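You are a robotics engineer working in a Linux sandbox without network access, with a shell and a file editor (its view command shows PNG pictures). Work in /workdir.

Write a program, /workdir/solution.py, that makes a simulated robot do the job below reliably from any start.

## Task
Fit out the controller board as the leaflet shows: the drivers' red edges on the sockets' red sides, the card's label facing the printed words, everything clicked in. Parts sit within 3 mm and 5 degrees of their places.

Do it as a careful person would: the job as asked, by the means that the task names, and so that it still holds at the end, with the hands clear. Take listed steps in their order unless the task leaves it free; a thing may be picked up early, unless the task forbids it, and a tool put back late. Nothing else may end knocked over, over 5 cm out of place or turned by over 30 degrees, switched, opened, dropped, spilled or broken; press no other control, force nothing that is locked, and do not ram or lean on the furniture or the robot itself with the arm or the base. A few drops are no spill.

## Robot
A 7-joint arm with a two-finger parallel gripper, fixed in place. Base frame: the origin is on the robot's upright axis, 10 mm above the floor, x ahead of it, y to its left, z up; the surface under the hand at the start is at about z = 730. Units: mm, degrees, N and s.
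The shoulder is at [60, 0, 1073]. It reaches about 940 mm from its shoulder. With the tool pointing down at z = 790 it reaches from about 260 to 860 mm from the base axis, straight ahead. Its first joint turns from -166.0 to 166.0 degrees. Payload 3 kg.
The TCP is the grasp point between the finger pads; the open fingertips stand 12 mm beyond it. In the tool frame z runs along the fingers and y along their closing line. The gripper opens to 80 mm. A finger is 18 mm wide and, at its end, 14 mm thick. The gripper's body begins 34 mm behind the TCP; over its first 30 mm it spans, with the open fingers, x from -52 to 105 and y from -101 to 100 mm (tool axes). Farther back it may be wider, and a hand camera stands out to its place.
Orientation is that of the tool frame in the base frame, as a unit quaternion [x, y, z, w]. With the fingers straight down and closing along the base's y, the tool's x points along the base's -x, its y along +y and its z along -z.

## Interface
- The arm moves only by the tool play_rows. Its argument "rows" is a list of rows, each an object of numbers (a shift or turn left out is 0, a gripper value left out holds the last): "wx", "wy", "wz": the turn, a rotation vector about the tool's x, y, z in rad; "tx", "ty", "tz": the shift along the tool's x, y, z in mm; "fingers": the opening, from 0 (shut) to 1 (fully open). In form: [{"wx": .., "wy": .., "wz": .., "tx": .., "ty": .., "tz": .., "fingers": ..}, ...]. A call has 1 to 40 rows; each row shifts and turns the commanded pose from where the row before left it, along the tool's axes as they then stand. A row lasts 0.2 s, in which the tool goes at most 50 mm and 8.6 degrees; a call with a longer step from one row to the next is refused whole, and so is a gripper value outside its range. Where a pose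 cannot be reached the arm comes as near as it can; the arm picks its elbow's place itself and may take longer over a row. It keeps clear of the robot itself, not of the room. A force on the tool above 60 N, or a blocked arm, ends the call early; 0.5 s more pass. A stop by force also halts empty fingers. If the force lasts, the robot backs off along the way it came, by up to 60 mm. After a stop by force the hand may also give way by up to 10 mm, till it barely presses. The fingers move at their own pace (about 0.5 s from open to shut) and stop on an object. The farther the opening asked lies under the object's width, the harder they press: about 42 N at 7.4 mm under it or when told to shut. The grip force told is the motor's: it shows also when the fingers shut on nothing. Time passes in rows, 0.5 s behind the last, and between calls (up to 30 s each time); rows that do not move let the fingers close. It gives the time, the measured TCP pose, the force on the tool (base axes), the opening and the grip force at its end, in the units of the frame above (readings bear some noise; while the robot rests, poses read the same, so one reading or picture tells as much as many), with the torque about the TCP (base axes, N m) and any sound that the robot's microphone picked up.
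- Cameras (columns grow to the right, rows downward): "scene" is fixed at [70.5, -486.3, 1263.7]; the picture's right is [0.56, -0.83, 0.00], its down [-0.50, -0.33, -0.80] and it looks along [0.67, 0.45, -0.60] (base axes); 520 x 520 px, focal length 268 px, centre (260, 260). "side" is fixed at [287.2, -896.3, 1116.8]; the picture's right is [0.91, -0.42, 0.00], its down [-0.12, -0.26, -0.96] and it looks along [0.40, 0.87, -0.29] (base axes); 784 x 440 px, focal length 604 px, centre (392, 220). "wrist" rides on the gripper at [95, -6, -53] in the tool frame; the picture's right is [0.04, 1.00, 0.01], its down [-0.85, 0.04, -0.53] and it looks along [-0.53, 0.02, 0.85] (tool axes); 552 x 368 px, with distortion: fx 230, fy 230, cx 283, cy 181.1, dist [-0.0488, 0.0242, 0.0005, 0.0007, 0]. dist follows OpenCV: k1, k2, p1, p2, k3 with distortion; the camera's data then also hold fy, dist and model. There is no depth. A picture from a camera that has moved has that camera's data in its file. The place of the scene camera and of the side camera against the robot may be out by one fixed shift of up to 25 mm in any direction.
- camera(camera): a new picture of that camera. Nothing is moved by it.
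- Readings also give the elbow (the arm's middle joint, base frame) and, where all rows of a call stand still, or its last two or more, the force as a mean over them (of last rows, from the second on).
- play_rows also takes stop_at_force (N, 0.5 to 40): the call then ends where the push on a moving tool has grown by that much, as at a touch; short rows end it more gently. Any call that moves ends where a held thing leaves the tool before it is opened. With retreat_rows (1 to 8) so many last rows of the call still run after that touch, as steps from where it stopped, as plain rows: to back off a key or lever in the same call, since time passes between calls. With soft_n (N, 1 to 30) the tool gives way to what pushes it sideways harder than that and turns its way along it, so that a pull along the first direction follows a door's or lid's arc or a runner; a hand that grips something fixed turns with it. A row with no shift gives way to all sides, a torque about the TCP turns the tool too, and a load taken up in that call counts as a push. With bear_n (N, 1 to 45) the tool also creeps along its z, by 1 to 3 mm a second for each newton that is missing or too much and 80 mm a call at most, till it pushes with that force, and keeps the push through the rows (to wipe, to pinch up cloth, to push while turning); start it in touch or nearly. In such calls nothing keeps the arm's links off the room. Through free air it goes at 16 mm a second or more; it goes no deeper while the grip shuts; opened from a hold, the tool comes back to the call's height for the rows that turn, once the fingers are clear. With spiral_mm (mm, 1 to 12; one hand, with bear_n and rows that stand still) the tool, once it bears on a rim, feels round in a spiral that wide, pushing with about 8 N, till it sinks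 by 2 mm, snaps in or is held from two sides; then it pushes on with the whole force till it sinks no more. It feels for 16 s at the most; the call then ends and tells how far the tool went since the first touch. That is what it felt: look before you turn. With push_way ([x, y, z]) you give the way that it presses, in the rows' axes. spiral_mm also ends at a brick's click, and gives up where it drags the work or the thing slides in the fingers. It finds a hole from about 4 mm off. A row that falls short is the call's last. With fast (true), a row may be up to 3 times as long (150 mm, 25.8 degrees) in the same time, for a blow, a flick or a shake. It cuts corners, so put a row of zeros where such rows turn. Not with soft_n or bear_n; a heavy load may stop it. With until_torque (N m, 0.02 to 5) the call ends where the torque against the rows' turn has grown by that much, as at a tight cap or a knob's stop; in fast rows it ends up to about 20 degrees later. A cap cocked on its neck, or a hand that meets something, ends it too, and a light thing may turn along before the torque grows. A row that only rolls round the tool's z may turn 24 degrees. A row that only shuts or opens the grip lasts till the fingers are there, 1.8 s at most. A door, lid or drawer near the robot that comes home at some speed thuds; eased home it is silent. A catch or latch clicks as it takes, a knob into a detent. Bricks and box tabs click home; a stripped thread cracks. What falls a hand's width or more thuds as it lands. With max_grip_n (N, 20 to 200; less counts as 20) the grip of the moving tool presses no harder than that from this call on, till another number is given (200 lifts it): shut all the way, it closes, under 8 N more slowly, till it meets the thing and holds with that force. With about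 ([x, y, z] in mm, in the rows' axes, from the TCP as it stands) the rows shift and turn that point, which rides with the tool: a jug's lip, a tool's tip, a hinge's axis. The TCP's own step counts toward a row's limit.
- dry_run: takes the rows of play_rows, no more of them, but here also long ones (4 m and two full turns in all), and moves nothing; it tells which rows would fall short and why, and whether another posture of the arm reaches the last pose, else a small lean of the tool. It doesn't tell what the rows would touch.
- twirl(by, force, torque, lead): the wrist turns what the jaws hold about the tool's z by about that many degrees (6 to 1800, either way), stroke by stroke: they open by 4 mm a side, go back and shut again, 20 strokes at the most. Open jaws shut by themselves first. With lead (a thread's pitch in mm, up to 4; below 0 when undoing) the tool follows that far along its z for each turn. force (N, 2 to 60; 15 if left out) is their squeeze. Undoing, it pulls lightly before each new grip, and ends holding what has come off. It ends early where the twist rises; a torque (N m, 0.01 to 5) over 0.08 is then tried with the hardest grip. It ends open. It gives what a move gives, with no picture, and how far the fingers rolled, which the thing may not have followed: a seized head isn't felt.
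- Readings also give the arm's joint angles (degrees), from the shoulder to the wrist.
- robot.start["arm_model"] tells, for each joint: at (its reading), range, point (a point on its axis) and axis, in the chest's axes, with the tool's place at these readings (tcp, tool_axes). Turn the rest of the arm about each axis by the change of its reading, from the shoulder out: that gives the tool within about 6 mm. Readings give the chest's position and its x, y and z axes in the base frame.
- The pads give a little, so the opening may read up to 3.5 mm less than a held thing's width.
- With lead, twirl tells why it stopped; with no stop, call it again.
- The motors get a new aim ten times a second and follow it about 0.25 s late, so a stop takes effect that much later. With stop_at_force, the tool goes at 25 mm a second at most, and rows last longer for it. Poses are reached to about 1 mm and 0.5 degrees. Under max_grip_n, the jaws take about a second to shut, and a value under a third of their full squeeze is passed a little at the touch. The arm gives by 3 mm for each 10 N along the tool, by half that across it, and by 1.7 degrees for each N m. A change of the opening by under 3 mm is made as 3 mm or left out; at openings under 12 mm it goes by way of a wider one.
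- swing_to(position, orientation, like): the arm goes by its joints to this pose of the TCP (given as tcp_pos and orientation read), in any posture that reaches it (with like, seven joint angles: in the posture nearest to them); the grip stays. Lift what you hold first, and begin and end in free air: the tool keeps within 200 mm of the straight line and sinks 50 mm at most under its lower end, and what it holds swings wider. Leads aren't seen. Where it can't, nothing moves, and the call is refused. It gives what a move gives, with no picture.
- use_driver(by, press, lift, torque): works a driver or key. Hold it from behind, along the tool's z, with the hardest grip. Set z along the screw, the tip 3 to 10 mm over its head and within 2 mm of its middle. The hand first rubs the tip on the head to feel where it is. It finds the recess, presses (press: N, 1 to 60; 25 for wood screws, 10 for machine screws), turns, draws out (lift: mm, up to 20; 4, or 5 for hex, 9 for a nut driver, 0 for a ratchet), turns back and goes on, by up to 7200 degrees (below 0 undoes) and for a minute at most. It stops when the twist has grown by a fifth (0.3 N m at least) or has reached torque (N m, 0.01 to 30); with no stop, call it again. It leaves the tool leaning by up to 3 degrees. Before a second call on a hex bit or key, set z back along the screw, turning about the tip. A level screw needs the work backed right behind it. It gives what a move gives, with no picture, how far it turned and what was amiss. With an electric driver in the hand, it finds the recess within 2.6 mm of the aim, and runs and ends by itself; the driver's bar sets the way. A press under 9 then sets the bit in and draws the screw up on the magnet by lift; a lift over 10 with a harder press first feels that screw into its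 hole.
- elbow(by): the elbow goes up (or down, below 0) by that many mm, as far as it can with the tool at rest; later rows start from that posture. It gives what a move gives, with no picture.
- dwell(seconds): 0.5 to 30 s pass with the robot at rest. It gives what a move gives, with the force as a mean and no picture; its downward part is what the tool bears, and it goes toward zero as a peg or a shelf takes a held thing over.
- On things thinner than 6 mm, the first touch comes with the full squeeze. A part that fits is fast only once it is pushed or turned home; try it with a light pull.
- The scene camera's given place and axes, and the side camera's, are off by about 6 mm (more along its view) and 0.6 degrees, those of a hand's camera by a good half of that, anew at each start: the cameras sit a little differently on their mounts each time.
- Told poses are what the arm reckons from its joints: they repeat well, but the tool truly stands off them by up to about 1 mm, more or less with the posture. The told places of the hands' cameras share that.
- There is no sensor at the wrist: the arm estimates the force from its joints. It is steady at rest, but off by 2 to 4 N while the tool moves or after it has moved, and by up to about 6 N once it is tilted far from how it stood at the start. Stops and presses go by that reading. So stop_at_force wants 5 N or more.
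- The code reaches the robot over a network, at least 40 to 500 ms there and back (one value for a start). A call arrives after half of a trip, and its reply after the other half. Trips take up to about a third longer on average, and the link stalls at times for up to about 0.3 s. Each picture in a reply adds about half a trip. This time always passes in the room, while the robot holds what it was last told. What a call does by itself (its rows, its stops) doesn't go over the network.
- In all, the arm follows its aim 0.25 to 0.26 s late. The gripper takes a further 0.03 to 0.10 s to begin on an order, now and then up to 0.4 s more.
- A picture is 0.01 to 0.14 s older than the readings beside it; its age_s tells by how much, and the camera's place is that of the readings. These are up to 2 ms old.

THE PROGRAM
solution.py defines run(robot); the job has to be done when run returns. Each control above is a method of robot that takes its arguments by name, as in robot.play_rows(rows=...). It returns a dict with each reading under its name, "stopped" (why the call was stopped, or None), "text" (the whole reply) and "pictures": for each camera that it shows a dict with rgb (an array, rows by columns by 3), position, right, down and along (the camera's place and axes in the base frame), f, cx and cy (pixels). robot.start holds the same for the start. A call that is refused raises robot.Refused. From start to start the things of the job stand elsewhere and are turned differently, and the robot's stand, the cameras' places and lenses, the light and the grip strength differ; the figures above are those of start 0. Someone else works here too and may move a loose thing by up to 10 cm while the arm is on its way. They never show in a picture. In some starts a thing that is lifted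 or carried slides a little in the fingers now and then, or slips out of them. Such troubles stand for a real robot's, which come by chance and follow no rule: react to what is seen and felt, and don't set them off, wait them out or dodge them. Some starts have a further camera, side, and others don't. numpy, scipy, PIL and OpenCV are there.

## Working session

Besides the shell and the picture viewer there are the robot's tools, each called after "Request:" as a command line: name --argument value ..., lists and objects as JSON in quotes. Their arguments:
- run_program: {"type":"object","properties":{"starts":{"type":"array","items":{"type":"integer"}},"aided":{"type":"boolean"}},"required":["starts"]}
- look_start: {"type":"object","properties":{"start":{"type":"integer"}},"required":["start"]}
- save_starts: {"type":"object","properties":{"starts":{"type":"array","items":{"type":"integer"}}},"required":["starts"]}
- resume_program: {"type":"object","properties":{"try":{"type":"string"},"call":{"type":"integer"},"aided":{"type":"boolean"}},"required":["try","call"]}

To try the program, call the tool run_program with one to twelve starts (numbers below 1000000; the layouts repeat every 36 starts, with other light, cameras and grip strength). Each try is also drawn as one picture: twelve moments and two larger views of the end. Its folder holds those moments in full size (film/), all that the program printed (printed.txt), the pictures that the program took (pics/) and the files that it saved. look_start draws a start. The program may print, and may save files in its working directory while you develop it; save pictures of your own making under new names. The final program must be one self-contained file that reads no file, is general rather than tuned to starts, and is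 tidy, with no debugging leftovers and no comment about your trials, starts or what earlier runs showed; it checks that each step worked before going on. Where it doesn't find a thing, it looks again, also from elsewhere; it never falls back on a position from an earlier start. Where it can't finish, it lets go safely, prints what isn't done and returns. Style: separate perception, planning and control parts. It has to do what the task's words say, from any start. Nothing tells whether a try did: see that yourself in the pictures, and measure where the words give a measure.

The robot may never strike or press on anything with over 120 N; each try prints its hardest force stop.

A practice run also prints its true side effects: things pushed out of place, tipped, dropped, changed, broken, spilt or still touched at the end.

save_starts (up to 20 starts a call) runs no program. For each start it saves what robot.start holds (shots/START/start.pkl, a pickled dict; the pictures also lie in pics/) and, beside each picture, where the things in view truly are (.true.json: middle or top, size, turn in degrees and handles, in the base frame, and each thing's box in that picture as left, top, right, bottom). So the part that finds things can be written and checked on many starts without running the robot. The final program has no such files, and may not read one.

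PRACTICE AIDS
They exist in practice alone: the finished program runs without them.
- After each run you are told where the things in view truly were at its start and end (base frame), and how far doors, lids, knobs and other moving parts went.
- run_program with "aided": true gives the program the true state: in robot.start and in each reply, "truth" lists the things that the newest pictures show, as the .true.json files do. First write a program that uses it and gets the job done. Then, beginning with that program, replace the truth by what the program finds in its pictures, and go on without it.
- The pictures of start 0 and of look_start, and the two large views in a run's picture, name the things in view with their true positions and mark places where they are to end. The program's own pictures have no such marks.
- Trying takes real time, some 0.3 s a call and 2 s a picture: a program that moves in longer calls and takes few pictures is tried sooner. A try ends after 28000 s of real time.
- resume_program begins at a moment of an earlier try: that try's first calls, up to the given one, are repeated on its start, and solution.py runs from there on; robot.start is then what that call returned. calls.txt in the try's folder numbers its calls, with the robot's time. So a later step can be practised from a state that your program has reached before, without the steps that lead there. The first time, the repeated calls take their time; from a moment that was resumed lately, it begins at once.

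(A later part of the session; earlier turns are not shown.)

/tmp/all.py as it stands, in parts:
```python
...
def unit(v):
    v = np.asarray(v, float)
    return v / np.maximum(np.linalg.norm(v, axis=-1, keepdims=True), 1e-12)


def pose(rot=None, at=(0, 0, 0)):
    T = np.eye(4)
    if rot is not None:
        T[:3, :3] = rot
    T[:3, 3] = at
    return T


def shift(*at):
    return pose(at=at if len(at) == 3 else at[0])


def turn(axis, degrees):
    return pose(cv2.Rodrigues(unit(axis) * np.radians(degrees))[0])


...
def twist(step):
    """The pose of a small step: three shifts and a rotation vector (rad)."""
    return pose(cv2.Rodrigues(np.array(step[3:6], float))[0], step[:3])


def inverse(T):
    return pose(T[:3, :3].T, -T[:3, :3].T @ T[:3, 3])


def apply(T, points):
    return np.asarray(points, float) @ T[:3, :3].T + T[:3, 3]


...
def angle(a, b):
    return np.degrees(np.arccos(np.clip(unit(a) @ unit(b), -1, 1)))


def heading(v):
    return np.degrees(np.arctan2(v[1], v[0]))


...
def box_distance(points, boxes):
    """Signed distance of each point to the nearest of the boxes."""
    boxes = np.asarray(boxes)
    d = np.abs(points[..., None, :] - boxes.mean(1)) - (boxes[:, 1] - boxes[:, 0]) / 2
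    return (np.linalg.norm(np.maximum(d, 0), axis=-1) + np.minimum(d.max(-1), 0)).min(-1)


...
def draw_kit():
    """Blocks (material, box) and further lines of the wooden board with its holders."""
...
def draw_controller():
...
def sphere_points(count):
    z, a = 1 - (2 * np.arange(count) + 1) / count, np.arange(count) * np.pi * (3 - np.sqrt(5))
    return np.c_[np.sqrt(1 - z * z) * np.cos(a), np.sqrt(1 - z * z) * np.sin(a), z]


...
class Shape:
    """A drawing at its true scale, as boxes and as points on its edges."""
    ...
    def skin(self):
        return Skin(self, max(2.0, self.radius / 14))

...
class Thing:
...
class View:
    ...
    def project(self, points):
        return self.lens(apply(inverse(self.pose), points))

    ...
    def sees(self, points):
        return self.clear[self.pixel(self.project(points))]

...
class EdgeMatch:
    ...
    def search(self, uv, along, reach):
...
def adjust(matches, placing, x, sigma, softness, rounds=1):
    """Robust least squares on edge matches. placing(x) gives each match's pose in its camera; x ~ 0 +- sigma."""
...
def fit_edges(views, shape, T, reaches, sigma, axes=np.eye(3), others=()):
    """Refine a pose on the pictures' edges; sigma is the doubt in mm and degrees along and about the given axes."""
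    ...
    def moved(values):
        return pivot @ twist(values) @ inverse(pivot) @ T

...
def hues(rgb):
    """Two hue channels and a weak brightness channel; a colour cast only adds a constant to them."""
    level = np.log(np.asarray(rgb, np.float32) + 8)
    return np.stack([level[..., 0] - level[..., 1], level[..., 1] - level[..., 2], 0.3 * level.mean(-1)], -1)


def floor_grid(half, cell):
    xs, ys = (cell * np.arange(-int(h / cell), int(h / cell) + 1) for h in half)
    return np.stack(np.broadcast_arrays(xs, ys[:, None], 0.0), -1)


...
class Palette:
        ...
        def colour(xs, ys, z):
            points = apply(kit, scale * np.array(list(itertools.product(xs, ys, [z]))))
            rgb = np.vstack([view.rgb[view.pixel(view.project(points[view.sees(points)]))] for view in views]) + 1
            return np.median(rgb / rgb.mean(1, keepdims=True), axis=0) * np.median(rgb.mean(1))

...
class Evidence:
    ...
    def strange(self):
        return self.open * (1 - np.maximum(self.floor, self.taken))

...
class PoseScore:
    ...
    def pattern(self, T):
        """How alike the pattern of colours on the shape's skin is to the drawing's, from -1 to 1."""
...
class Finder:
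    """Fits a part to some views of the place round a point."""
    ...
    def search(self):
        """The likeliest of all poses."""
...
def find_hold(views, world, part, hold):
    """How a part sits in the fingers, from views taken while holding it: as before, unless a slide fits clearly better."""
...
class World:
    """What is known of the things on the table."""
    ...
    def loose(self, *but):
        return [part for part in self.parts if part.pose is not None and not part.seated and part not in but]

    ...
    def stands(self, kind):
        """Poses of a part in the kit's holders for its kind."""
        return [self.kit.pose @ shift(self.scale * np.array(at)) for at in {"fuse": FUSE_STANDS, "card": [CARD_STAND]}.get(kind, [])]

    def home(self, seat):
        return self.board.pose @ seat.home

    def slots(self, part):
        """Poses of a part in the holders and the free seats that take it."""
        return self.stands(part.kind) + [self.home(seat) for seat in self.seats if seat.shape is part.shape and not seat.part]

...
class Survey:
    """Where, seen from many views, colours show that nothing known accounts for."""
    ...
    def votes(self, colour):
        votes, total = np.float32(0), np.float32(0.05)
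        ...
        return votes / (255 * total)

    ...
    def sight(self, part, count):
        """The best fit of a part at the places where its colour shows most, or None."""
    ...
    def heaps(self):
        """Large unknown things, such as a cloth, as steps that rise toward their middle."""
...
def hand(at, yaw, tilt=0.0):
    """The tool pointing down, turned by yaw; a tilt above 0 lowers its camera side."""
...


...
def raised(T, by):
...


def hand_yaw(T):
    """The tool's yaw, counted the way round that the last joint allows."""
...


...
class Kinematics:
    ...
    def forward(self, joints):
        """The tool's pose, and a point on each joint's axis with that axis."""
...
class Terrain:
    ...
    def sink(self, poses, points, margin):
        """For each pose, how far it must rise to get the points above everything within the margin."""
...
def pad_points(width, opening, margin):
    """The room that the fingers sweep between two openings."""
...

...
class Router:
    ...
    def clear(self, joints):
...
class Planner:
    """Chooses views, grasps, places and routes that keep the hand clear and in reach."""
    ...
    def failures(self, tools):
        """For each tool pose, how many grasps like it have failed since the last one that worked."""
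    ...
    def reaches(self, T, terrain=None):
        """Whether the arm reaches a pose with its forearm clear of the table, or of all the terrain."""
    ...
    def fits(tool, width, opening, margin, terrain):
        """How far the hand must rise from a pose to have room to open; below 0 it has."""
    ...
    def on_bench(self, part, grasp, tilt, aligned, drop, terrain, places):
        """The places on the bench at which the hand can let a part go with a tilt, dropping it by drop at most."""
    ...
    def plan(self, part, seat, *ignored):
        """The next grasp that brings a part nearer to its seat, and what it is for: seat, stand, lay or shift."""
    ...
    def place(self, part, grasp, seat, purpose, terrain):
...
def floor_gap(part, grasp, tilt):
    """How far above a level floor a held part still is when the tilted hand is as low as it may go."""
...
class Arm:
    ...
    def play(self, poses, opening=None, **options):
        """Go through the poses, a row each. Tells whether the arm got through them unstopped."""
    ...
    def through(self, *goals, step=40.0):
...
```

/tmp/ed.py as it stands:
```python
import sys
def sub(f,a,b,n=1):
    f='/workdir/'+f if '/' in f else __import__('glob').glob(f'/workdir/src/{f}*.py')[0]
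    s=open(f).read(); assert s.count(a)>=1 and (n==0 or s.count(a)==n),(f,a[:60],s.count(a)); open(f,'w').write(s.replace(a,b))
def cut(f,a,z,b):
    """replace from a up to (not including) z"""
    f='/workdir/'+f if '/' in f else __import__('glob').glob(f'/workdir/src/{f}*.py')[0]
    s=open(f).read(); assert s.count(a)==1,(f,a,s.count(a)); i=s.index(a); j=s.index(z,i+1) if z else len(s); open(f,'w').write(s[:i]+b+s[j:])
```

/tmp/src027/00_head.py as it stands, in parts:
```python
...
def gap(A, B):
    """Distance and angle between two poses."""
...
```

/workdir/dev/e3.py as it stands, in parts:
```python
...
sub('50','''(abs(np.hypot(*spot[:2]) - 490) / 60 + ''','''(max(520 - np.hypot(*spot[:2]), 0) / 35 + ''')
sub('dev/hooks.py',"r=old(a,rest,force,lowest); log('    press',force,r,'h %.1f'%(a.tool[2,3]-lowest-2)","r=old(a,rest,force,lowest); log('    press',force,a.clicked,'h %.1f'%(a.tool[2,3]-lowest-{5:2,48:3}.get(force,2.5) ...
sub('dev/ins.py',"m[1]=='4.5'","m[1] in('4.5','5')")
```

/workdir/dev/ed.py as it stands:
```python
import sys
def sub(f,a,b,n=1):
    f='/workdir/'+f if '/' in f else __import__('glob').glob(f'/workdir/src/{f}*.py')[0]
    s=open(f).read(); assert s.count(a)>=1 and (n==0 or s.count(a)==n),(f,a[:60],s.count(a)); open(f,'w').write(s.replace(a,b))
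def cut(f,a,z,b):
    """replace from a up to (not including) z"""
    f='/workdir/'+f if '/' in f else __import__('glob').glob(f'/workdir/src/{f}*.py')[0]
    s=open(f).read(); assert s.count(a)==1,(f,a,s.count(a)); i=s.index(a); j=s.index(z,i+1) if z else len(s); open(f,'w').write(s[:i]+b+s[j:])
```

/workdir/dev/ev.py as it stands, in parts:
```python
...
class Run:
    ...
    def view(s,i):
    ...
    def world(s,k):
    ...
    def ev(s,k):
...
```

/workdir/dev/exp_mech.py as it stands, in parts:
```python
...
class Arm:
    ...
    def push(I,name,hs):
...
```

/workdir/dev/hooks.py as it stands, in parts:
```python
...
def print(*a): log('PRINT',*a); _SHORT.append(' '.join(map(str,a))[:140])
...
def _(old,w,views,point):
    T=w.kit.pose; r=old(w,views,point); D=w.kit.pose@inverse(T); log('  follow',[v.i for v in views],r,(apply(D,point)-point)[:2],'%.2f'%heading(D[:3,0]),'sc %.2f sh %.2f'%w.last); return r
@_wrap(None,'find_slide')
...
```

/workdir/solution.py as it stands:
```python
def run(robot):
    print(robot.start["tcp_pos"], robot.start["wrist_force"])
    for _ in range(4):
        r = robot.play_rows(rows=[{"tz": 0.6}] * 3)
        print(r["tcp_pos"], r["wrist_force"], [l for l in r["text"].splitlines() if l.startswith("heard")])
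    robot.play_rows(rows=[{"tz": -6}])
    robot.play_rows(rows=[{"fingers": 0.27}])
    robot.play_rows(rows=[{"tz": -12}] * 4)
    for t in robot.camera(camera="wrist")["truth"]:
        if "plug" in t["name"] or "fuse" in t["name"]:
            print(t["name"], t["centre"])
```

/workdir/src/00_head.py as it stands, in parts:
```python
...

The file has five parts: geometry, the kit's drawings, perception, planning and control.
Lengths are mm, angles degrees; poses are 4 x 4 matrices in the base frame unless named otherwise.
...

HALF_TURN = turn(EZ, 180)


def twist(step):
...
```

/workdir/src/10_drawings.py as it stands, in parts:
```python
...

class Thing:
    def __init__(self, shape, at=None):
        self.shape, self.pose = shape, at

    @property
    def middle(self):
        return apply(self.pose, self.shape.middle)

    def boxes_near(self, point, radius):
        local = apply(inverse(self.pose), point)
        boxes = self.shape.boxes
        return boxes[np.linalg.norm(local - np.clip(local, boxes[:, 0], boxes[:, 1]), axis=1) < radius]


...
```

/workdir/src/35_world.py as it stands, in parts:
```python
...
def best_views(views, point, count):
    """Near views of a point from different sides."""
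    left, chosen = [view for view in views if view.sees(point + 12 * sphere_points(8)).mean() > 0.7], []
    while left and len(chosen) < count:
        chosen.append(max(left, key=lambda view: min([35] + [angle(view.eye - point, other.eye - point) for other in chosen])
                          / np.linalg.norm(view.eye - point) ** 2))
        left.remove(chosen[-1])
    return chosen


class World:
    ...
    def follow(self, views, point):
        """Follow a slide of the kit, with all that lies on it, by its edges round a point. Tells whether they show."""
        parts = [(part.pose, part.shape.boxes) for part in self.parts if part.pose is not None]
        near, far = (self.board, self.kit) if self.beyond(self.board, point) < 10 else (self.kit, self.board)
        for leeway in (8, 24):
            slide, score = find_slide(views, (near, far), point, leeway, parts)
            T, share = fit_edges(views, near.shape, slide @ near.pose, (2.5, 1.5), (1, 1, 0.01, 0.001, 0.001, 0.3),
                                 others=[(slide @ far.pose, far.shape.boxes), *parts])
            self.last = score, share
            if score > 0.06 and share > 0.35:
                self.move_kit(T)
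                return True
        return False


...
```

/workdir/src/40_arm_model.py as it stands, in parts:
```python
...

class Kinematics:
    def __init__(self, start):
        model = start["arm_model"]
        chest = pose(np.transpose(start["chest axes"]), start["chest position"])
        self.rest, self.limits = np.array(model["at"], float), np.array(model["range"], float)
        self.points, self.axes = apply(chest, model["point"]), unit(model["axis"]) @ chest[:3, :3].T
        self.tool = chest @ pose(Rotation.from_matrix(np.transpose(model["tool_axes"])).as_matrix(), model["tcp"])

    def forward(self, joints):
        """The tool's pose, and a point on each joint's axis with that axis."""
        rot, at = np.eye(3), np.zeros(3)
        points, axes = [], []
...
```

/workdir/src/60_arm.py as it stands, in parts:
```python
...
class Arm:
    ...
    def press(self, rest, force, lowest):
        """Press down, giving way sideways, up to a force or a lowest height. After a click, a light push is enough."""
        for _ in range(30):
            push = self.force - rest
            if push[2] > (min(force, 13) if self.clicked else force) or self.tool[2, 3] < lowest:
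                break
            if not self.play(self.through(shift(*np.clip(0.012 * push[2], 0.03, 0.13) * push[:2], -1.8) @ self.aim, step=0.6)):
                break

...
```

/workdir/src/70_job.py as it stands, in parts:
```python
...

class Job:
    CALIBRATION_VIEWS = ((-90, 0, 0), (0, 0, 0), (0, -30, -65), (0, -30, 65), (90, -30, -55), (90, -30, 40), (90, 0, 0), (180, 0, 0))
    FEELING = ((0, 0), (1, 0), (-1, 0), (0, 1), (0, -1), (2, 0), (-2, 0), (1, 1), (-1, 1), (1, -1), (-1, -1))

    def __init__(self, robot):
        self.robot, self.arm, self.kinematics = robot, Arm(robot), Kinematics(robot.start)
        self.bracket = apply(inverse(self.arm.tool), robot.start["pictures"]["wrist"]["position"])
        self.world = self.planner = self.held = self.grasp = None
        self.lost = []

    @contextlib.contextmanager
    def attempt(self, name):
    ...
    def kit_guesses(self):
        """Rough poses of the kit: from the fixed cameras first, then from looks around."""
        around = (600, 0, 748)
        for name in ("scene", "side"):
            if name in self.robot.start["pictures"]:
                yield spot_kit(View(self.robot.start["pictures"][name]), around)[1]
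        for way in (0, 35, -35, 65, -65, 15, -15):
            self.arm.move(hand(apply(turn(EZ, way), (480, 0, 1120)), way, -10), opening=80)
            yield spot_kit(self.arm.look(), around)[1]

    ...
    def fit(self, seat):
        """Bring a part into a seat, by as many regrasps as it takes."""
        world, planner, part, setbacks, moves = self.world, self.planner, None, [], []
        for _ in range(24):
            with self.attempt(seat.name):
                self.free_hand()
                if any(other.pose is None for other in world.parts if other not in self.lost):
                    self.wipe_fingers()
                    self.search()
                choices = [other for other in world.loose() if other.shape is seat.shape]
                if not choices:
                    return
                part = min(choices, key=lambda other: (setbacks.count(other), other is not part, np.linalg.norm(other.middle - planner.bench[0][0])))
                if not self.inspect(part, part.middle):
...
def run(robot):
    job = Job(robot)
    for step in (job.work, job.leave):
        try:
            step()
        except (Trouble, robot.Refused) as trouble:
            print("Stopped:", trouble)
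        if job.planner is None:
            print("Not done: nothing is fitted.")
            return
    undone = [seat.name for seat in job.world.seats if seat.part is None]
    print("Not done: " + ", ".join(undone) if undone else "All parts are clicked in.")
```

```bash
cd /workdir/dev; cat > /tmp/e.py <<'E'
from ed import *
sub('60','min(force, 13)','min(force, 15)')
sub('60','After a click, a light push is enough.','After a click, a light push ends it.')
sub('35','            self.last = score, share\n','')
sub('dev/hooks.py',",'sc %.2f sh %.2f'%w.last)",")")
sub('70','''        world, planner, part, setbacks, moves = self.world, self.planner, None, [], []
''','''        world, planner, part, setbacks, moves = self.world, self.planner, None, [], []
        if not any(other.shape is seat.shape for other in world.loose()):
            self.lost = []
''')
sub('70','''        around = (600, 0, 748)
''','')
sub('70','around)[1]','self.REACH_MIDDLE)[1]',2)
sub('70','''class Job:
''','''class Job:
    """Finds the kit and its parts, and fits them one by one."""
    REACH_MIDDLE = (600, 0, 748)
''')
sub('70','except (Trouble, robot.Refused) as trouble:','except Exception as trouble:')
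E
PYTHONPATH=. python /tmp/e.py; cd ..; for f in src/*.py; do awk -v f=${f:4:2} 'length>120{print f":"$0}' $f; done; python - <<'E'
import ast,re,glob,collections
s=''.join(open(f).read() for f in sorted(glob.glob('/workdir/src/*.py')))
c=collections.Counter(re.findall(r'[A-Za-z_]\w*',s)); t=ast.parse(s)
for n in ast.walk(t):
    if isinstance(n,(ast.FunctionDef,ast.ClassDef)) and c[n.name]<2 and n.name[:2]!='__': print('unused',n.name)
    if isinstance(n,ast.Attribute) and isinstance(n.ctx,ast.Store) and len(re.findall(r'\.'+n.attr+r'\b',s))<2: print('attr',n.attr)
    if isinstance(n,ast.alias) and c[(n.asname or n.name)]<2: print('import',n.name)
    if isinstance(n,ast.Name) and isinstance(n.ctx,ast.Store) and c[n.id]<2: print('name',n.id)
    if isinstance(n,ast.FunctionDef):
        L={m.id for m in ast.walk(n) if isinstance(m,ast.Name) and isinstance(m.ctx,ast.Load)}
        for v in {m.id for m in ast.walk(n) if isinstance(m,ast.Name) and isinstance(m.ctx,ast.Store)}|{a.arg for a in n.args.args}:
            if v not in L and v not in('_','self'): print('local',n.name,v)
E
```

```text
10:    blocks = [("black", box((40, 40), (0, 10))), ("steel", box((14, 14), (10, 10.1))), ("teal", box((112, 44), (-4, 0)))]
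10:    blocks += [("teal", box((6.5, 41 - 6 * i), (-4, 0), side * (59.25 + 6.5 * i))) for side in (-1, 1) for i in range(4)]
10:    return [(None, np.array([[-215, z / slope - 4, z], [215, 200, z + 15]])) for z in range(0, 270, 15)], rim((420, 193), 0, 0, 96)
20:            step = -np.linalg.solve(slopes.T @ (slopes * w[:, None]) + np.diag(prior), slopes.T @ (w * error) + prior * x)
20:        x = adjust(matches, lambda values: [inverse(view.pose) @ moved(values) for view in views], x, sigma, 0.25 * reach)
20:    shifts, yaws = floor_grid((leeway, leeway), max(0.6, leeway / 26)).reshape(-1, 3), np.arange(-leeway, leeway + 1) * 0.3
30:        floors = {"wood": colour(range(-280, 281, 10), (-78, 120), 0), "mat": colour(range(-150, 50, 10), (-130, -170), -9),
30:                  "table": colour(range(-340, -100, 10), (150, 180), -9), "pcb": colour(range(-80, 81, 5), (-15, 3), 9.4)}
30:            side, pixel = unit(apply(inverse(T), cut.eye) - self.shape.middle), cut.pixel(cut.project(apply(T, skin.points)))
30:            weight = np.maximum(skin.areas @ side, 0) * skin.shows[(skin.SIDES @ side).argmax()] * cut.clear[pixel] * free + 1e-9
30:                steps = dice.normal(size=(len(rots), tries, 6)) * dice.uniform(0, 1, (len(rots), tries, 2)).repeat(3, -1)
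30:        guesses = [(T, True) for T in self.world.slots(self.part) if np.linalg.norm(apply(T, self.shape.middle) - self.point) < 15]
30:                    new = not any(resting and np.less(gap(flat @ twin, U), (1.2, 8)).all() for U, resting in guesses for twin in self.part.ways)
30:                T = max(T, T @ HALF_TURN, key=lambda U: score.at(U)[0] / area + 0.5 * score.pattern(U) + loyalty * (U is T))
30:        air = min([hull[:, 2].min() - self.world.table] + [box_distance(apply(inverse(U), hull), boxes).min() for U, boxes in score.near])
30:    """How a part sits in the fingers, from views taken while holding it: as before, unless a slide fits clearly better."""
30:        merits += score(rots, apply(view.tool, middle + slides))[0] / max(score.at(view.tool @ hold)[1], 80) / len(views)
30:        return merits[k] + fit_edges(in_hand, part.shape, shift(slides[k]) @ hold, (2.5, 2, 1.5), (0.2, 0.2, 0.2, 0.3, 0.6, 0.3))[1]
35:        chosen.append(max(left, key=lambda view: min([35] + [angle(view.eye - point, other.eye - point) for other in chosen])
35:        self.kit, self.board = Thing(Shape(draw_kit(), scale, 2.5), kit), Thing(Shape(draw_controller(), scale, 2.0), kit)
35:        return [self.kit.pose @ shift(self.scale * np.array(at)) for at in {"fuse": FUSE_STANDS, "card": [CARD_STAND]}.get(kind, [])]
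35:        return self.stands(part.kind) + [self.home(seat) for seat in self.seats if seat.shape is part.shape and not seat.part]
35:        self.floor = floor_grid(half, self.GRID) + (0 if around is None else apply(inverse(world.kit.pose), around) * [1, 1, 0])
35:            layers = {colour: np.maximum(evidence.of(colour), 0) ** 2 for colour in colours} | {None: evidence.strange()}
35:            self.layers.append({key: cv2.GaussianBlur(np.uint8(255 * layer), (0, 0), 2)[::2, ::2].copy() for key, layer in layers.items()})
35:            pixels = [np.ravel_multi_index(np.array(view.pixel(view.project(level))) // 2, shown.shape) for level in self.points]
35:            self.weights.append(np.float16([1e4 / ((level - view.eye) ** 2).sum(-1) for level in self.points]) * shown.flat[self.pixels[-1]])
35:        flat = ndimage.gaussian_filter(flat * ~ndimage.binary_dilation(too_large, iterations=2), 11 if part.kind == "fan" else 0.7)
35:        peaks = sorted(map(tuple, np.argwhere((flat == ndimage.maximum_filter(flat, 7)) & (flat > 0.015))), key=lambda at: -flat[at])
35:        points = (self.points[3 if part.kind == "fan" else votes[:, row, column].argmax(), row, column] for row, column in peaks)
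35:        points = apply(world.board.pose, seat.home[:3, 3] + world.scale * np.array([(side * 3, y, -2.5) for y in (-6, 0, 6)]))
35:        return np.mean(np.concatenate([hues(view.rgb[view.pixel(view.project(points[view.sees(points)]))])[:, 0] for view in views]))
35:    views = [view for view in views if view.sees(part.middle + 15 * sphere_points(8)).all() and np.linalg.norm(view.eye - part.middle) < 300]
40:    return [pose(turn(EZ, yaw_a + f * (yaw_b - yaw_a))[:3, :3] @ lean_a @ cv2.Rodrigues(f * lean)[0], A[:3, 3] + f * way)
40:        centres = points[5] + np.dot([(0, 0), (0, 70), (120, 0), (120, 55), (240, 0)], [unit(points[3] - points[5]), axes[5]])
40:        return joints if self.room(joints) > room and np.less(gap(self.forward(joints)[0], T), (1.5, 0.5)).all() else None
50:        x, y = (np.clip(q[..., k, :] + (half + 0.5), 0, 2 * half).astype(np.int32) for k, half in enumerate(self.HALF.tolist()))
50:        return [(1, board, 0), (0, board, 0), (1, sink, 0.2), (0, sink, 0.2), (2, scale * box((9, 14), (-8.5, 14.5)), 0.55)]
50:        """The legs by the joints from one posture to another, or None if the hand or the forearm would not stay clear."""
50:        """The legs along a chain of poses, short ones where the wrist is nearly straight. None if the arm can't follow."""
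50:        by_joints = (router.by_joints(joints, A, B, *lifts) for lifts in sorted(itertools.product((0, 40, 90, 150), repeat=2), key=sum))
50:        for change, lean in itertools.product(range(-165, 181, 15), (0, 12, 24) if np.hypot(*point[:2]) > 800 else (0,)):
50:        yaws = sorted((front, front + 180), key=lambda option: abs(hand_yaw(hand(eye, option)) - yaw)) + [heading(eye) + 175]
50:            hands = [hand((0, 0, 0), heading(way) + side, tilt) @ shift(0, 0, -5) for side in (90, -90) for tilt in self.TILTS]
50:            tools = np.vstack([frame @ shift(slide * across) @ turn(across, roll) @ hands for slide in range(-10, 11, 2)])
50:                lifted[:, 2, 3] += np.maximum(body, terrain.sink(tools, pad_points(width, span + play, margin), margin) + 0.6)
50:        for (margin, play), hand_way, part_way in itertools.product(((2, 11), (0, 6)), (np.eye(4), HALF_TURN), part.ways):
50:            if (self.fits(tool, width, width + play, margin, terrain) < 0 and self.failures(tool) < 3 and self.reaches(tool, terrain)
50:                    and self.reaches(raised(tool, 70)) and self.reaches(self.world.home(seat) @ inverse(hold @ hand_way))):
50:            room = part.kind == "fan" or max(terrain.sink(hand(spot + 18 * EZ, yaw, lean), BODY, 5) for lean in (-52, 34)) < 0
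50:            free = [stand for stand in self.world.stands(part.kind) if terrain.sink(raised(stand, 11), part.shape.skin.points, 0) < 0]
50:        return next(self.on_bench(part, grasp, np.clip(tilt, -50, 33), aligned, 3 if sideways else 12, terrain, places), None)
50:        return floor_gap(part, grasp, upright - np.sign(upright) * min(settles, abs(upright))) < 0.5 and grasp.bite > 0.3
50:        places = sorted(self.bench, key=lambda place: -np.linalg.norm(place[0] - self.bench[0][0])) if purpose == "clear" else self.bench
50:        in_the_way = sorted(self.world.loose(part), key=lambda other: (other.kind != "card", -np.linalg.norm(other.middle - part.middle)))
60:        """Go the last bit down to a pose, and don't lean on what is met. Gives how far above the pose the tool then is."""
60:            if not self.play(self.through(shift(*np.clip(0.012 * push[2], 0.03, 0.13) * push[:2], -1.8) @ self.aim, step=0.6)):
70:    CALIBRATION_VIEWS = ((-90, 0, 0), (0, 0, 0), (0, -30, -65), (0, -30, 65), (90, -30, -55), (90, -30, 40), (90, 0, 0), (180, 0, 0))
70:            plain = sighting.resting and sighting.merit > LEAST_MERIT[part.kind] + 0.2 and np.linalg.norm(middle - point) < 30
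70:        if not max(grasp.width - foot - 2.8, 0.4) < arm.width < (grasp.opening - 3 if grasp.skew else grasp.width + 1.5):
70:                part = min(choices, key=lambda other: (setbacks.count(other), other is not part, np.linalg.norm(other.middle - planner.bench[0][0])))
```

```bash
cd /workdir; cp -r src /tmp/src_before_tidy; cd dev; cat > /tmp/e.py <<'E'
import glob
def line(f,start,new):
    """replace the one line that begins (after its indent) with start; new is indented alike"""
    f=glob.glob(f'/workdir/src/{f}*.py')[0]; L=open(f).read().split('\n')
    k=[i for i,l in enumerate(L) if l.strip().startswith(start)]; assert len(k)==1,(start,k)
    ind=L[k[0]][:len(L[k[0]])-len(L[k[0]].lstrip())]
    L[k[0]:k[0]+1]=[ind+x for x in new.split('\n')]; open(f,'w').write('\n'.join(L))
line('10','blocks = [("black", box((40, 40)','''blocks = [("black", box((40, 40), (0, 10))), ("steel", box((14, 14), (10, 10.1))),
          ("teal", box((112, 44), (-4, 0)))]''')
line('10','blocks += [("teal", box((6.5','''blocks += [("teal", box((6.5, 41 - 6 * i), (-4, 0), side * (59.25 + 6.5 * i)))
           for side in (-1, 1) for i in range(4)]''')
line('10','return [(None, np.array([[-215','''steps = [(None, np.array([[-215, z / slope - 4, z], [215, 200, z + 15]])) for z in range(0, 270, 15)]
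return steps, rim((420, 193), 0, 0, 96)''')
line('20','step = -np.linalg.solve(slopes.T','''step = -np.linalg.solve(slopes.T @ (slopes * w[:, None]) + np.diag(prior),
                        slopes.T @ (w * error) + prior * x)''')
line('20','x = adjust(matches, lambda values','''x = adjust(matches, lambda values: [inverse(view.pose) @ moved(values) for view in views],
           x, sigma, 0.25 * reach)''')
line('20','shifts, yaws = floor_grid','''shifts = floor_grid((leeway, leeway), max(0.6, leeway / 26)).reshape(-1, 3)
yaws = np.arange(-leeway, leeway + 1) * 0.3''')
line('30','floors = {"wood": colour','''floors = {"wood": colour(range(-280, 281, 10), (-78, 120), 0),
          "mat": colour(range(-150, 50, 10), (-130, -170), -9),''')
line('30','"table": colour(range(-340','''"table": colour(range(-340, -100, 10), (150, 180), -9),
"pcb": colour(range(-80, 81, 5), (-15, 3), 9.4)}''')
line('30','side, pixel = unit(apply(inverse(T)','''side = unit(apply(inverse(T), cut.eye) - self.shape.middle)
pixel = cut.pixel(cut.project(apply(T, skin.points)))''')
line('30','weight = np.maximum(skin.areas @ side, 0)','''shows = skin.shows[(skin.SIDES @ side).argmax()] * cut.clear[pixel] * free
weight = np.maximum(skin.areas @ side, 0) * shows + 1e-9''')
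line('30','steps = dice.normal','''steps = dice.normal(size=(len(rots), tries, 6))
steps *= dice.uniform(0, 1, (len(rots), tries, 2)).repeat(3, -1)''')
line('30','guesses = [(T, True) for T in self.world.slots','''guesses = [(T, True) for T in self.world.slots(self.part)
           if np.linalg.norm(apply(T, self.shape.middle) - self.point) < 15]''')
line('30','new = not any(resting and','''new = not any(resting and np.less(gap(flat @ twin, U), (1.2, 8)).all()
              for U, resting in guesses for twin in self.part.ways)''')
line('30','T = max(T, T @ HALF_TURN, key','''T = max(T, T @ HALF_TURN,
        key=lambda U: score.at(U)[0] / area + 0.5 * score.pattern(U) + loyalty * (U is T))''')
line('30','air = min([hull','''air = min([hull[:, 2].min() - self.world.table]
          + [box_distance(apply(inverse(U), hull), boxes).min() for U, boxes in score.near])''')
line('30','"""How a part sits in the fingers','"""How a part sits in the fingers, from views while holding it: as before, unless a slide fits clearly better."""')
line('30','merits += score(rots, apply(view.tool','''area = max(score.at(view.tool @ hold)[1], 80)
merits += score(rots, apply(view.tool, middle + slides))[0] / area / len(views)''')
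line('30','return merits[k] + fit_edges(in_hand','''sigma = (0.2, 0.2, 0.2, 0.3, 0.6, 0.3)
return merits[k] + fit_edges(in_hand, part.shape, shift(slides[k]) @ hold, (2.5, 2, 1.5), sigma)[1]''')
line('35','self.kit, self.board = Thing','''self.kit = Thing(Shape(draw_kit(), scale, 2.5), kit)
self.board = Thing(Shape(draw_controller(), scale, 2.0), kit)''')
line('35','return [self.kit.pose @ shift(self.scale','''places = {"fuse": FUSE_STANDS, "card": [CARD_STAND]}.get(kind, [])
return [self.kit.pose @ shift(self.scale * np.array(at)) for at in places]''')
line('35','return self.stands(part.kind) + [self.home','''homes = [self.home(seat) for seat in self.seats if seat.shape is part.shape and not seat.part]
return self.stands(part.kind) + homes''')
line('35','self.floor = floor_grid(half, self.GRID)','''middle = 0 if around is None else apply(inverse(world.kit.pose), around) * [1, 1, 0]
self.floor = floor_grid(half, self.GRID) + middle''')
line('35','layers = {colour: np.maximum(evidence.of','''layers = {colour: np.maximum(evidence.of(colour), 0) ** 2 for colour in colours}
layers[None] = evidence.strange()''')
line('35','self.layers.append({key:','''self.layers.append({key: cv2.GaussianBlur(np.uint8(255 * layer), (0, 0), 2)[::2, ::2].copy()
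                    for key, layer in layers.items()})''')
line('35','pixels = [np.ravel_multi_index','''pixels = [np.ravel_multi_index(np.array(view.pixel(view.project(level))) // 2, shown.shape)
          for level in self.points]
nearness = np.float16([1e4 / ((level - view.eye) ** 2).sum(-1) for level in self.points])''')
line('35','self.weights.append(np.float16','self.weights.append(nearness * shown.flat[self.pixels[-1]])')
line('35','flat = ndimage.gaussian_filter(flat','''flat = flat * ~ndimage.binary_dilation(too_large, iterations=2)
flat = ndimage.gaussian_filter(flat, 11 if part.kind == "fan" else 0.7)''')
line('35','peaks = sorted(map(tuple','peaks = map(tuple, np.argwhere((flat == ndimage.maximum_filter(flat, 7)) & (flat > 0.015)))')
line('35','points = (self.points[3 if part.kind','''points = (self.points[3 if part.kind == "fan" else votes[:, row, column].argmax(), row, column]
          for row, column in sorted(peaks, key=lambda at: -flat[at]))''')
line('35','points = apply(world.board.pose, seat.home[:3, 3]','''strip = world.scale * np.array([(side * 3, y, -2.5) for y in (-6, 0, 6)])
points = apply(world.board.pose, seat.home[:3, 3] + strip)''')
line('35','return np.mean(np.concatenate([hues(','''colours = np.vstack([view.rgb[view.pixel(view.project(points[view.sees(points)]))] for view in views])
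return hues(colours)[:, 0].mean()''')
line('35','views = [view for view in views if view.sees(part.middle','''views = [view for view in views
         if view.sees(part.middle + 15 * sphere_points(8)).all() and np.linalg.norm(view.eye - part.middle) < 300]''')
line('40','return [pose(turn(EZ, yaw_a + f','''return [shift(A[:3, 3] + f * way) @ turn(EZ, yaw_a + f * (yaw_b - yaw_a)) @ pose(lean_a) @ twist([0, 0, 0, *f * lean])''')
line('40','centres = points[5] + np.dot','''along, aside = unit(points[3] - points[5]), axes[5]
centres = points[5] + np.dot([(0, 0), (0, 70), (120, 0), (120, 55), (240, 0)], [along, aside])''')
line('40','return joints if self.room(joints) > room','''there = np.less(gap(self.forward(joints)[0], T), (1.5, 0.5)).all()
return joints if there and self.room(joints) > room else None''')
line('50','x, y = (np.clip(q[..., k, :]','''x, y = (np.clip(q[..., k, :] + (half + 0.5), 0, 2 * half).astype(np.int32)
        for k, half in enumerate(self.HALF.tolist()))''')
line('50','return [(1, board, 0)','''return [(1, board, 0), (0, board, 0), (1, sink, 0.2), (0, sink, 0.2),
        (2, scale * box((9, 14), (-8.5, 14.5)), 0.55)]''')
line('50','"""The legs by the joints from one','"""The legs by the joints from one posture to another, or None if hand or forearm would not stay clear."""')
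line('50','"""The legs along a chain of poses, short','"""The legs along a chain of poses, short ones where the wrist is nearly straight, or None."""')
line('50','by_joints = (router.by_joints','''lifts = sorted(itertools.product((0, 40, 90, 150), repeat=2), key=sum)
by_joints = (router.by_joints(joints, A, B, *pair) for pair in lifts)''')
line('50','for change, lean in itertools.product(range(-165','''leans = (0, 12, 24) if np.hypot(*point[:2]) > 800 else (0,)
for change, lean in itertools.product(range(-165, 181, 15), leans):''')
line('50','yaws = sorted((front, front + 180)','''yaws = sorted((front, front + 180), key=lambda option: abs(hand_yaw(hand(eye, option)) - yaw))
yaws.append(heading(eye) + 175)''')
line('50','hands = [hand((0, 0, 0), heading(way)','''hands = [hand((0, 0, 0), heading(way) + side, tilt) @ shift(0, 0, -5)
         for side in (90, -90) for tilt in self.TILTS]''')
line('50','tools = np.vstack([frame @ shift(slide','''tools = np.vstack([frame @ shift(slide * across) @ turn(across, roll) @ hands
                   for slide in range(-10, 11, 2)])''')
line('50','lifted[:, 2, 3] += np.maximum(body','''pads = terrain.sink(tools, pad_points(width, span + play, margin), margin) + 0.6
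lifted[:, 2, 3] += np.maximum(body, pads)''')
line('50','for (margin, play), hand_way, part_way in','''for (margin, play), hand_way, part_way in itertools.product(((2, 11), (0, 6)), BOTH_WAYS, part.ways):''')
line('50','if (self.fits(tool, width, width + play','''if (self.fits(tool, width, width + play, margin, terrain) < 0 and self.failures(tool) < 3
        and self.reaches(tool, terrain) and self.reaches(raised(tool, 70))''')
line('50','and self.reaches(raised(tool, 70)) and self.reaches(self.world.home','and self.reaches(self.world.home(seat) @ inverse(hold @ hand_way))):')
line('50','room = part.kind == "fan" or max','''tipped = np.array([hand(spot + 18 * EZ, yaw, lean) for lean in (-52, 34)])
room = part.kind == "fan" or terrain.sink(tipped, BODY, 5).max() < 0''')
line('50','free = [stand for stand in self.world.stands','''free = [stand for stand in self.world.stands(part.kind)
        if terrain.sink(raised(stand, 11), part.shape.skin.points, 0) < 0]''')
line('50','return next(self.on_bench(part, grasp, np.clip','''drop = 3 if sideways else 12
return next(self.on_bench(part, grasp, np.clip(tilt, -50, 33), aligned, drop, terrain, places), None)''')
line('50','return floor_gap(part, grasp, upright -','''tilt = upright - np.sign(upright) * min(settles, abs(upright))
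return floor_gap(part, grasp, tilt) < 0.5 and grasp.bite > 0.3''')
line('50','places = sorted(self.bench, key=lambda place: -np','''places = self.bench
if purpose == "clear":
    places = sorted(places, key=lambda place: -np.linalg.norm(place[0] - self.bench[0][0]))''')
line('50','in_the_way = sorted(self.world.loose','''in_the_way = sorted(self.world.loose(part),
                    key=lambda other: (other.kind != "card", -np.linalg.norm(other.middle - part.middle)))''')
line('60','"""Go the last bit down','"""Go the last bit down to a pose without leaning on what is met. Gives how far above it the tool then is."""')
line('60','if not self.play(self.through(shift(*np.clip(0.012','''give = np.clip(0.012 * push[2], 0.03, 0.13) * push[:2]
if not self.play(self.through(shift(*give, -1.8) @ self.aim, step=0.6)):''')
line('70','CALIBRATION_VIEWS = ','''CALIBRATION_VIEWS = ((-90, 0, 0), (0, 0, 0), (0, -30, -65), (0, -30, 65),
                     (90, -30, -55), (90, -30, 40), (90, 0, 0), (180, 0, 0))''')
line('70','plain = sighting.resting and','''plain = (sighting.resting and sighting.merit > LEAST_MERIT[part.kind] + 0.2
         and np.linalg.norm(middle - point) < 30)''')
line('70','if not max(grasp.width - foot','''widest = grasp.opening - 3 if grasp.skew else grasp.width + 1.5
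if not max(grasp.width - foot - 2.8, 0.4) < arm.width < widest:''')
line('70','part = min(choices, key=lambda other','''part = min(choices, key=lambda other: (setbacks.count(other), other is not part,
                                       np.linalg.norm(other.middle - planner.bench[0][0])))''')
from ed import *
cut('35','''    while left and len(chosen) < count:
        chosen.append(max(left, key=lambda view: min([35]''','        left.remove(chosen[-1])','''
    def worth(view):
        apart = min([35] + [angle(view.eye - point, other.eye - point) for other in chosen])
        return apart / np.linalg.norm(view.eye - point) ** 2

    while left and len(chosen) < count:
        chosen.append(max(left, key=worth))
''')
for f in ('10','30','50'): sub(f,'(np.eye(4), HALF_TURN)','BOTH_WAYS',0)
sub('00','HALF_TURN = turn(EZ, 180)\n','HALF_TURN = turn(EZ, 180)\nBOTH_WAYS = (np.eye(4), HALF_TURN)\n')
sub('00','The file has five parts: geometry','The file has five sections: geometry')
cut('40','    return [shift(A[:3, 3] + f * way)','\n\nclass Kinematics','''    shares = np.arange(1, count + 1) / count
    rots = [turn(EZ, yaw_a + f * (yaw_b - yaw_a))[:3, :3] @ lean_a @ cv2.Rodrigues(f * lean)[0] for f in shares]
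    return [pose(rot, A[:3, 3] + f * way) for rot, f in zip(rots, shares)]
''')
sub('40','class Kinematics:\n','class Kinematics:\n    """The arm\'s joints and links, from the model that the robot gives."""\n\n')
sub('10','class Thing:\n','class Thing:\n    """A shape at a pose."""\n\n')
E
PYTHONPATH=. python /tmp/e.py; cd ..; awk 'length>120' src/*.py; cat src/*.py > /tmp/final.py; python -c "import ast;ast.parse(open('/tmp/final.py').read())"; wc /tmp/final.py; grep -n "#" /tmp/final.py | grep -v "=====" | cut -c1-150; grep -n -i "\bstart [0-9]\|trial\|earlier\|debug\|truth\|practice" /tmp/final.py | head; python - <<'E'
import re
s=open('/tmp/final.py').read()
print([s[:m.start()].count('\n') for m in re.finditer(r'\n{4,}',s)], [s[:m.start()].count('\n') for m in re.finditer(r'[^\n]\n\n?(def|class) ',s) if not s[:m.start()+1].split('\n')[-1].startswith(('@','#'))])
E
```

```text
  2273  14036 116551 /tmp/final.py
20:# Geometry
146:# The kit's drawings, at nominal size; the true scale is measured.
147:# Kit frame: origin on the wood under the controller's middle, y away from the printed words.
148:# Part frames: z up and axes as the kit's when the part is seated.
370:# Perception: pictures, edge fits and the kit
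678:# Perception: colours and parts
681:# Hue with its half width, then the ranges of saturation and of brightness against the wood.
1157:# Planning: the arm's reach and the hand's ways
1349:Leg = collections.namedtuple("Leg", "poses joints")  # without poses, a swing to the joint angles
1697:# Control: the arm
1820:# Control: the job
1845:    # ---- finding things
2004:    # ---- handling parts
[140] []
```

```bash
cd /workdir; python - <<'E'
f='src/00_head.py'; s=open(f).read().rstrip('\n')+'\n'; open(f,'w').write(s)
E
cat src/*.py dev/hooks.py > solution.py; cd dev; cat > /tmp/t4.py <<'E'
from ev import *
r=Run('035_start49'); kin=Kinematics(r.d['start'])
for k,e in enumerate(r.events):
    if k%9: continue
    e,w,part,vs=r.ev(k)
    if e['what']=='search': S=Finder(vs,w,part,e['point']).search(); print(k,'search',np.round(gap(S.pose,e['pose']),2),round(S.merit-e['merit'],3))
    if e['what']=='hold': print(k,'hold',gap(find_hold(vs,w,part,e['hold']),e['pose'])[0])
    if e['what']=='plan': g,why=Planner(kin,w).plan(part,None if e['seat'] is None else w.seats[e['seat']]); print(k,why,g and round(g.merit,2))
vs=[r.view(i) for i in range(16)]; w=World(vs[:9],r.world(0).kit.pose,r.d['scale']); print([heading(s.home[:3,0]).round() for s in w.seats[:5]])
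S=Survey(vs,w,{'blue','teal'}); print(S.sight(w.parts[0],5).merit,S.sight(w.parts[-1],5).merit,S.heaps().shape is not None)
E
./py /tmp/t4.py
```

```text
0 search [0. 0.] 0.0
9 search [0. 0.] 0.0
18 search [0. 0.] 0.0
27 hold 0.0
36 search [0. 0.] 0.0
54 hold 0.0
72 hold 0.0
81 seat 1
90 search [0. 0.] 0.0
99 stand -0.22
108 hold 0.0
117 lay 0.86
126 search [0. 0.] 0.0
[np.float64(0.0), np.float64(0.0), np.float64(0.0), np.float64(0.0), np.float64(0.0)]
1.5692463899824103 1.83135720392231 True
```

```bash
cd /workdir; cat src/*.py dev/hooks.py | cmp - solution.py && echo "solution.py = src + hooks"; ls runs | tail -2
```

```text
solution.py = src + hooks
035_start51
036_start49
```

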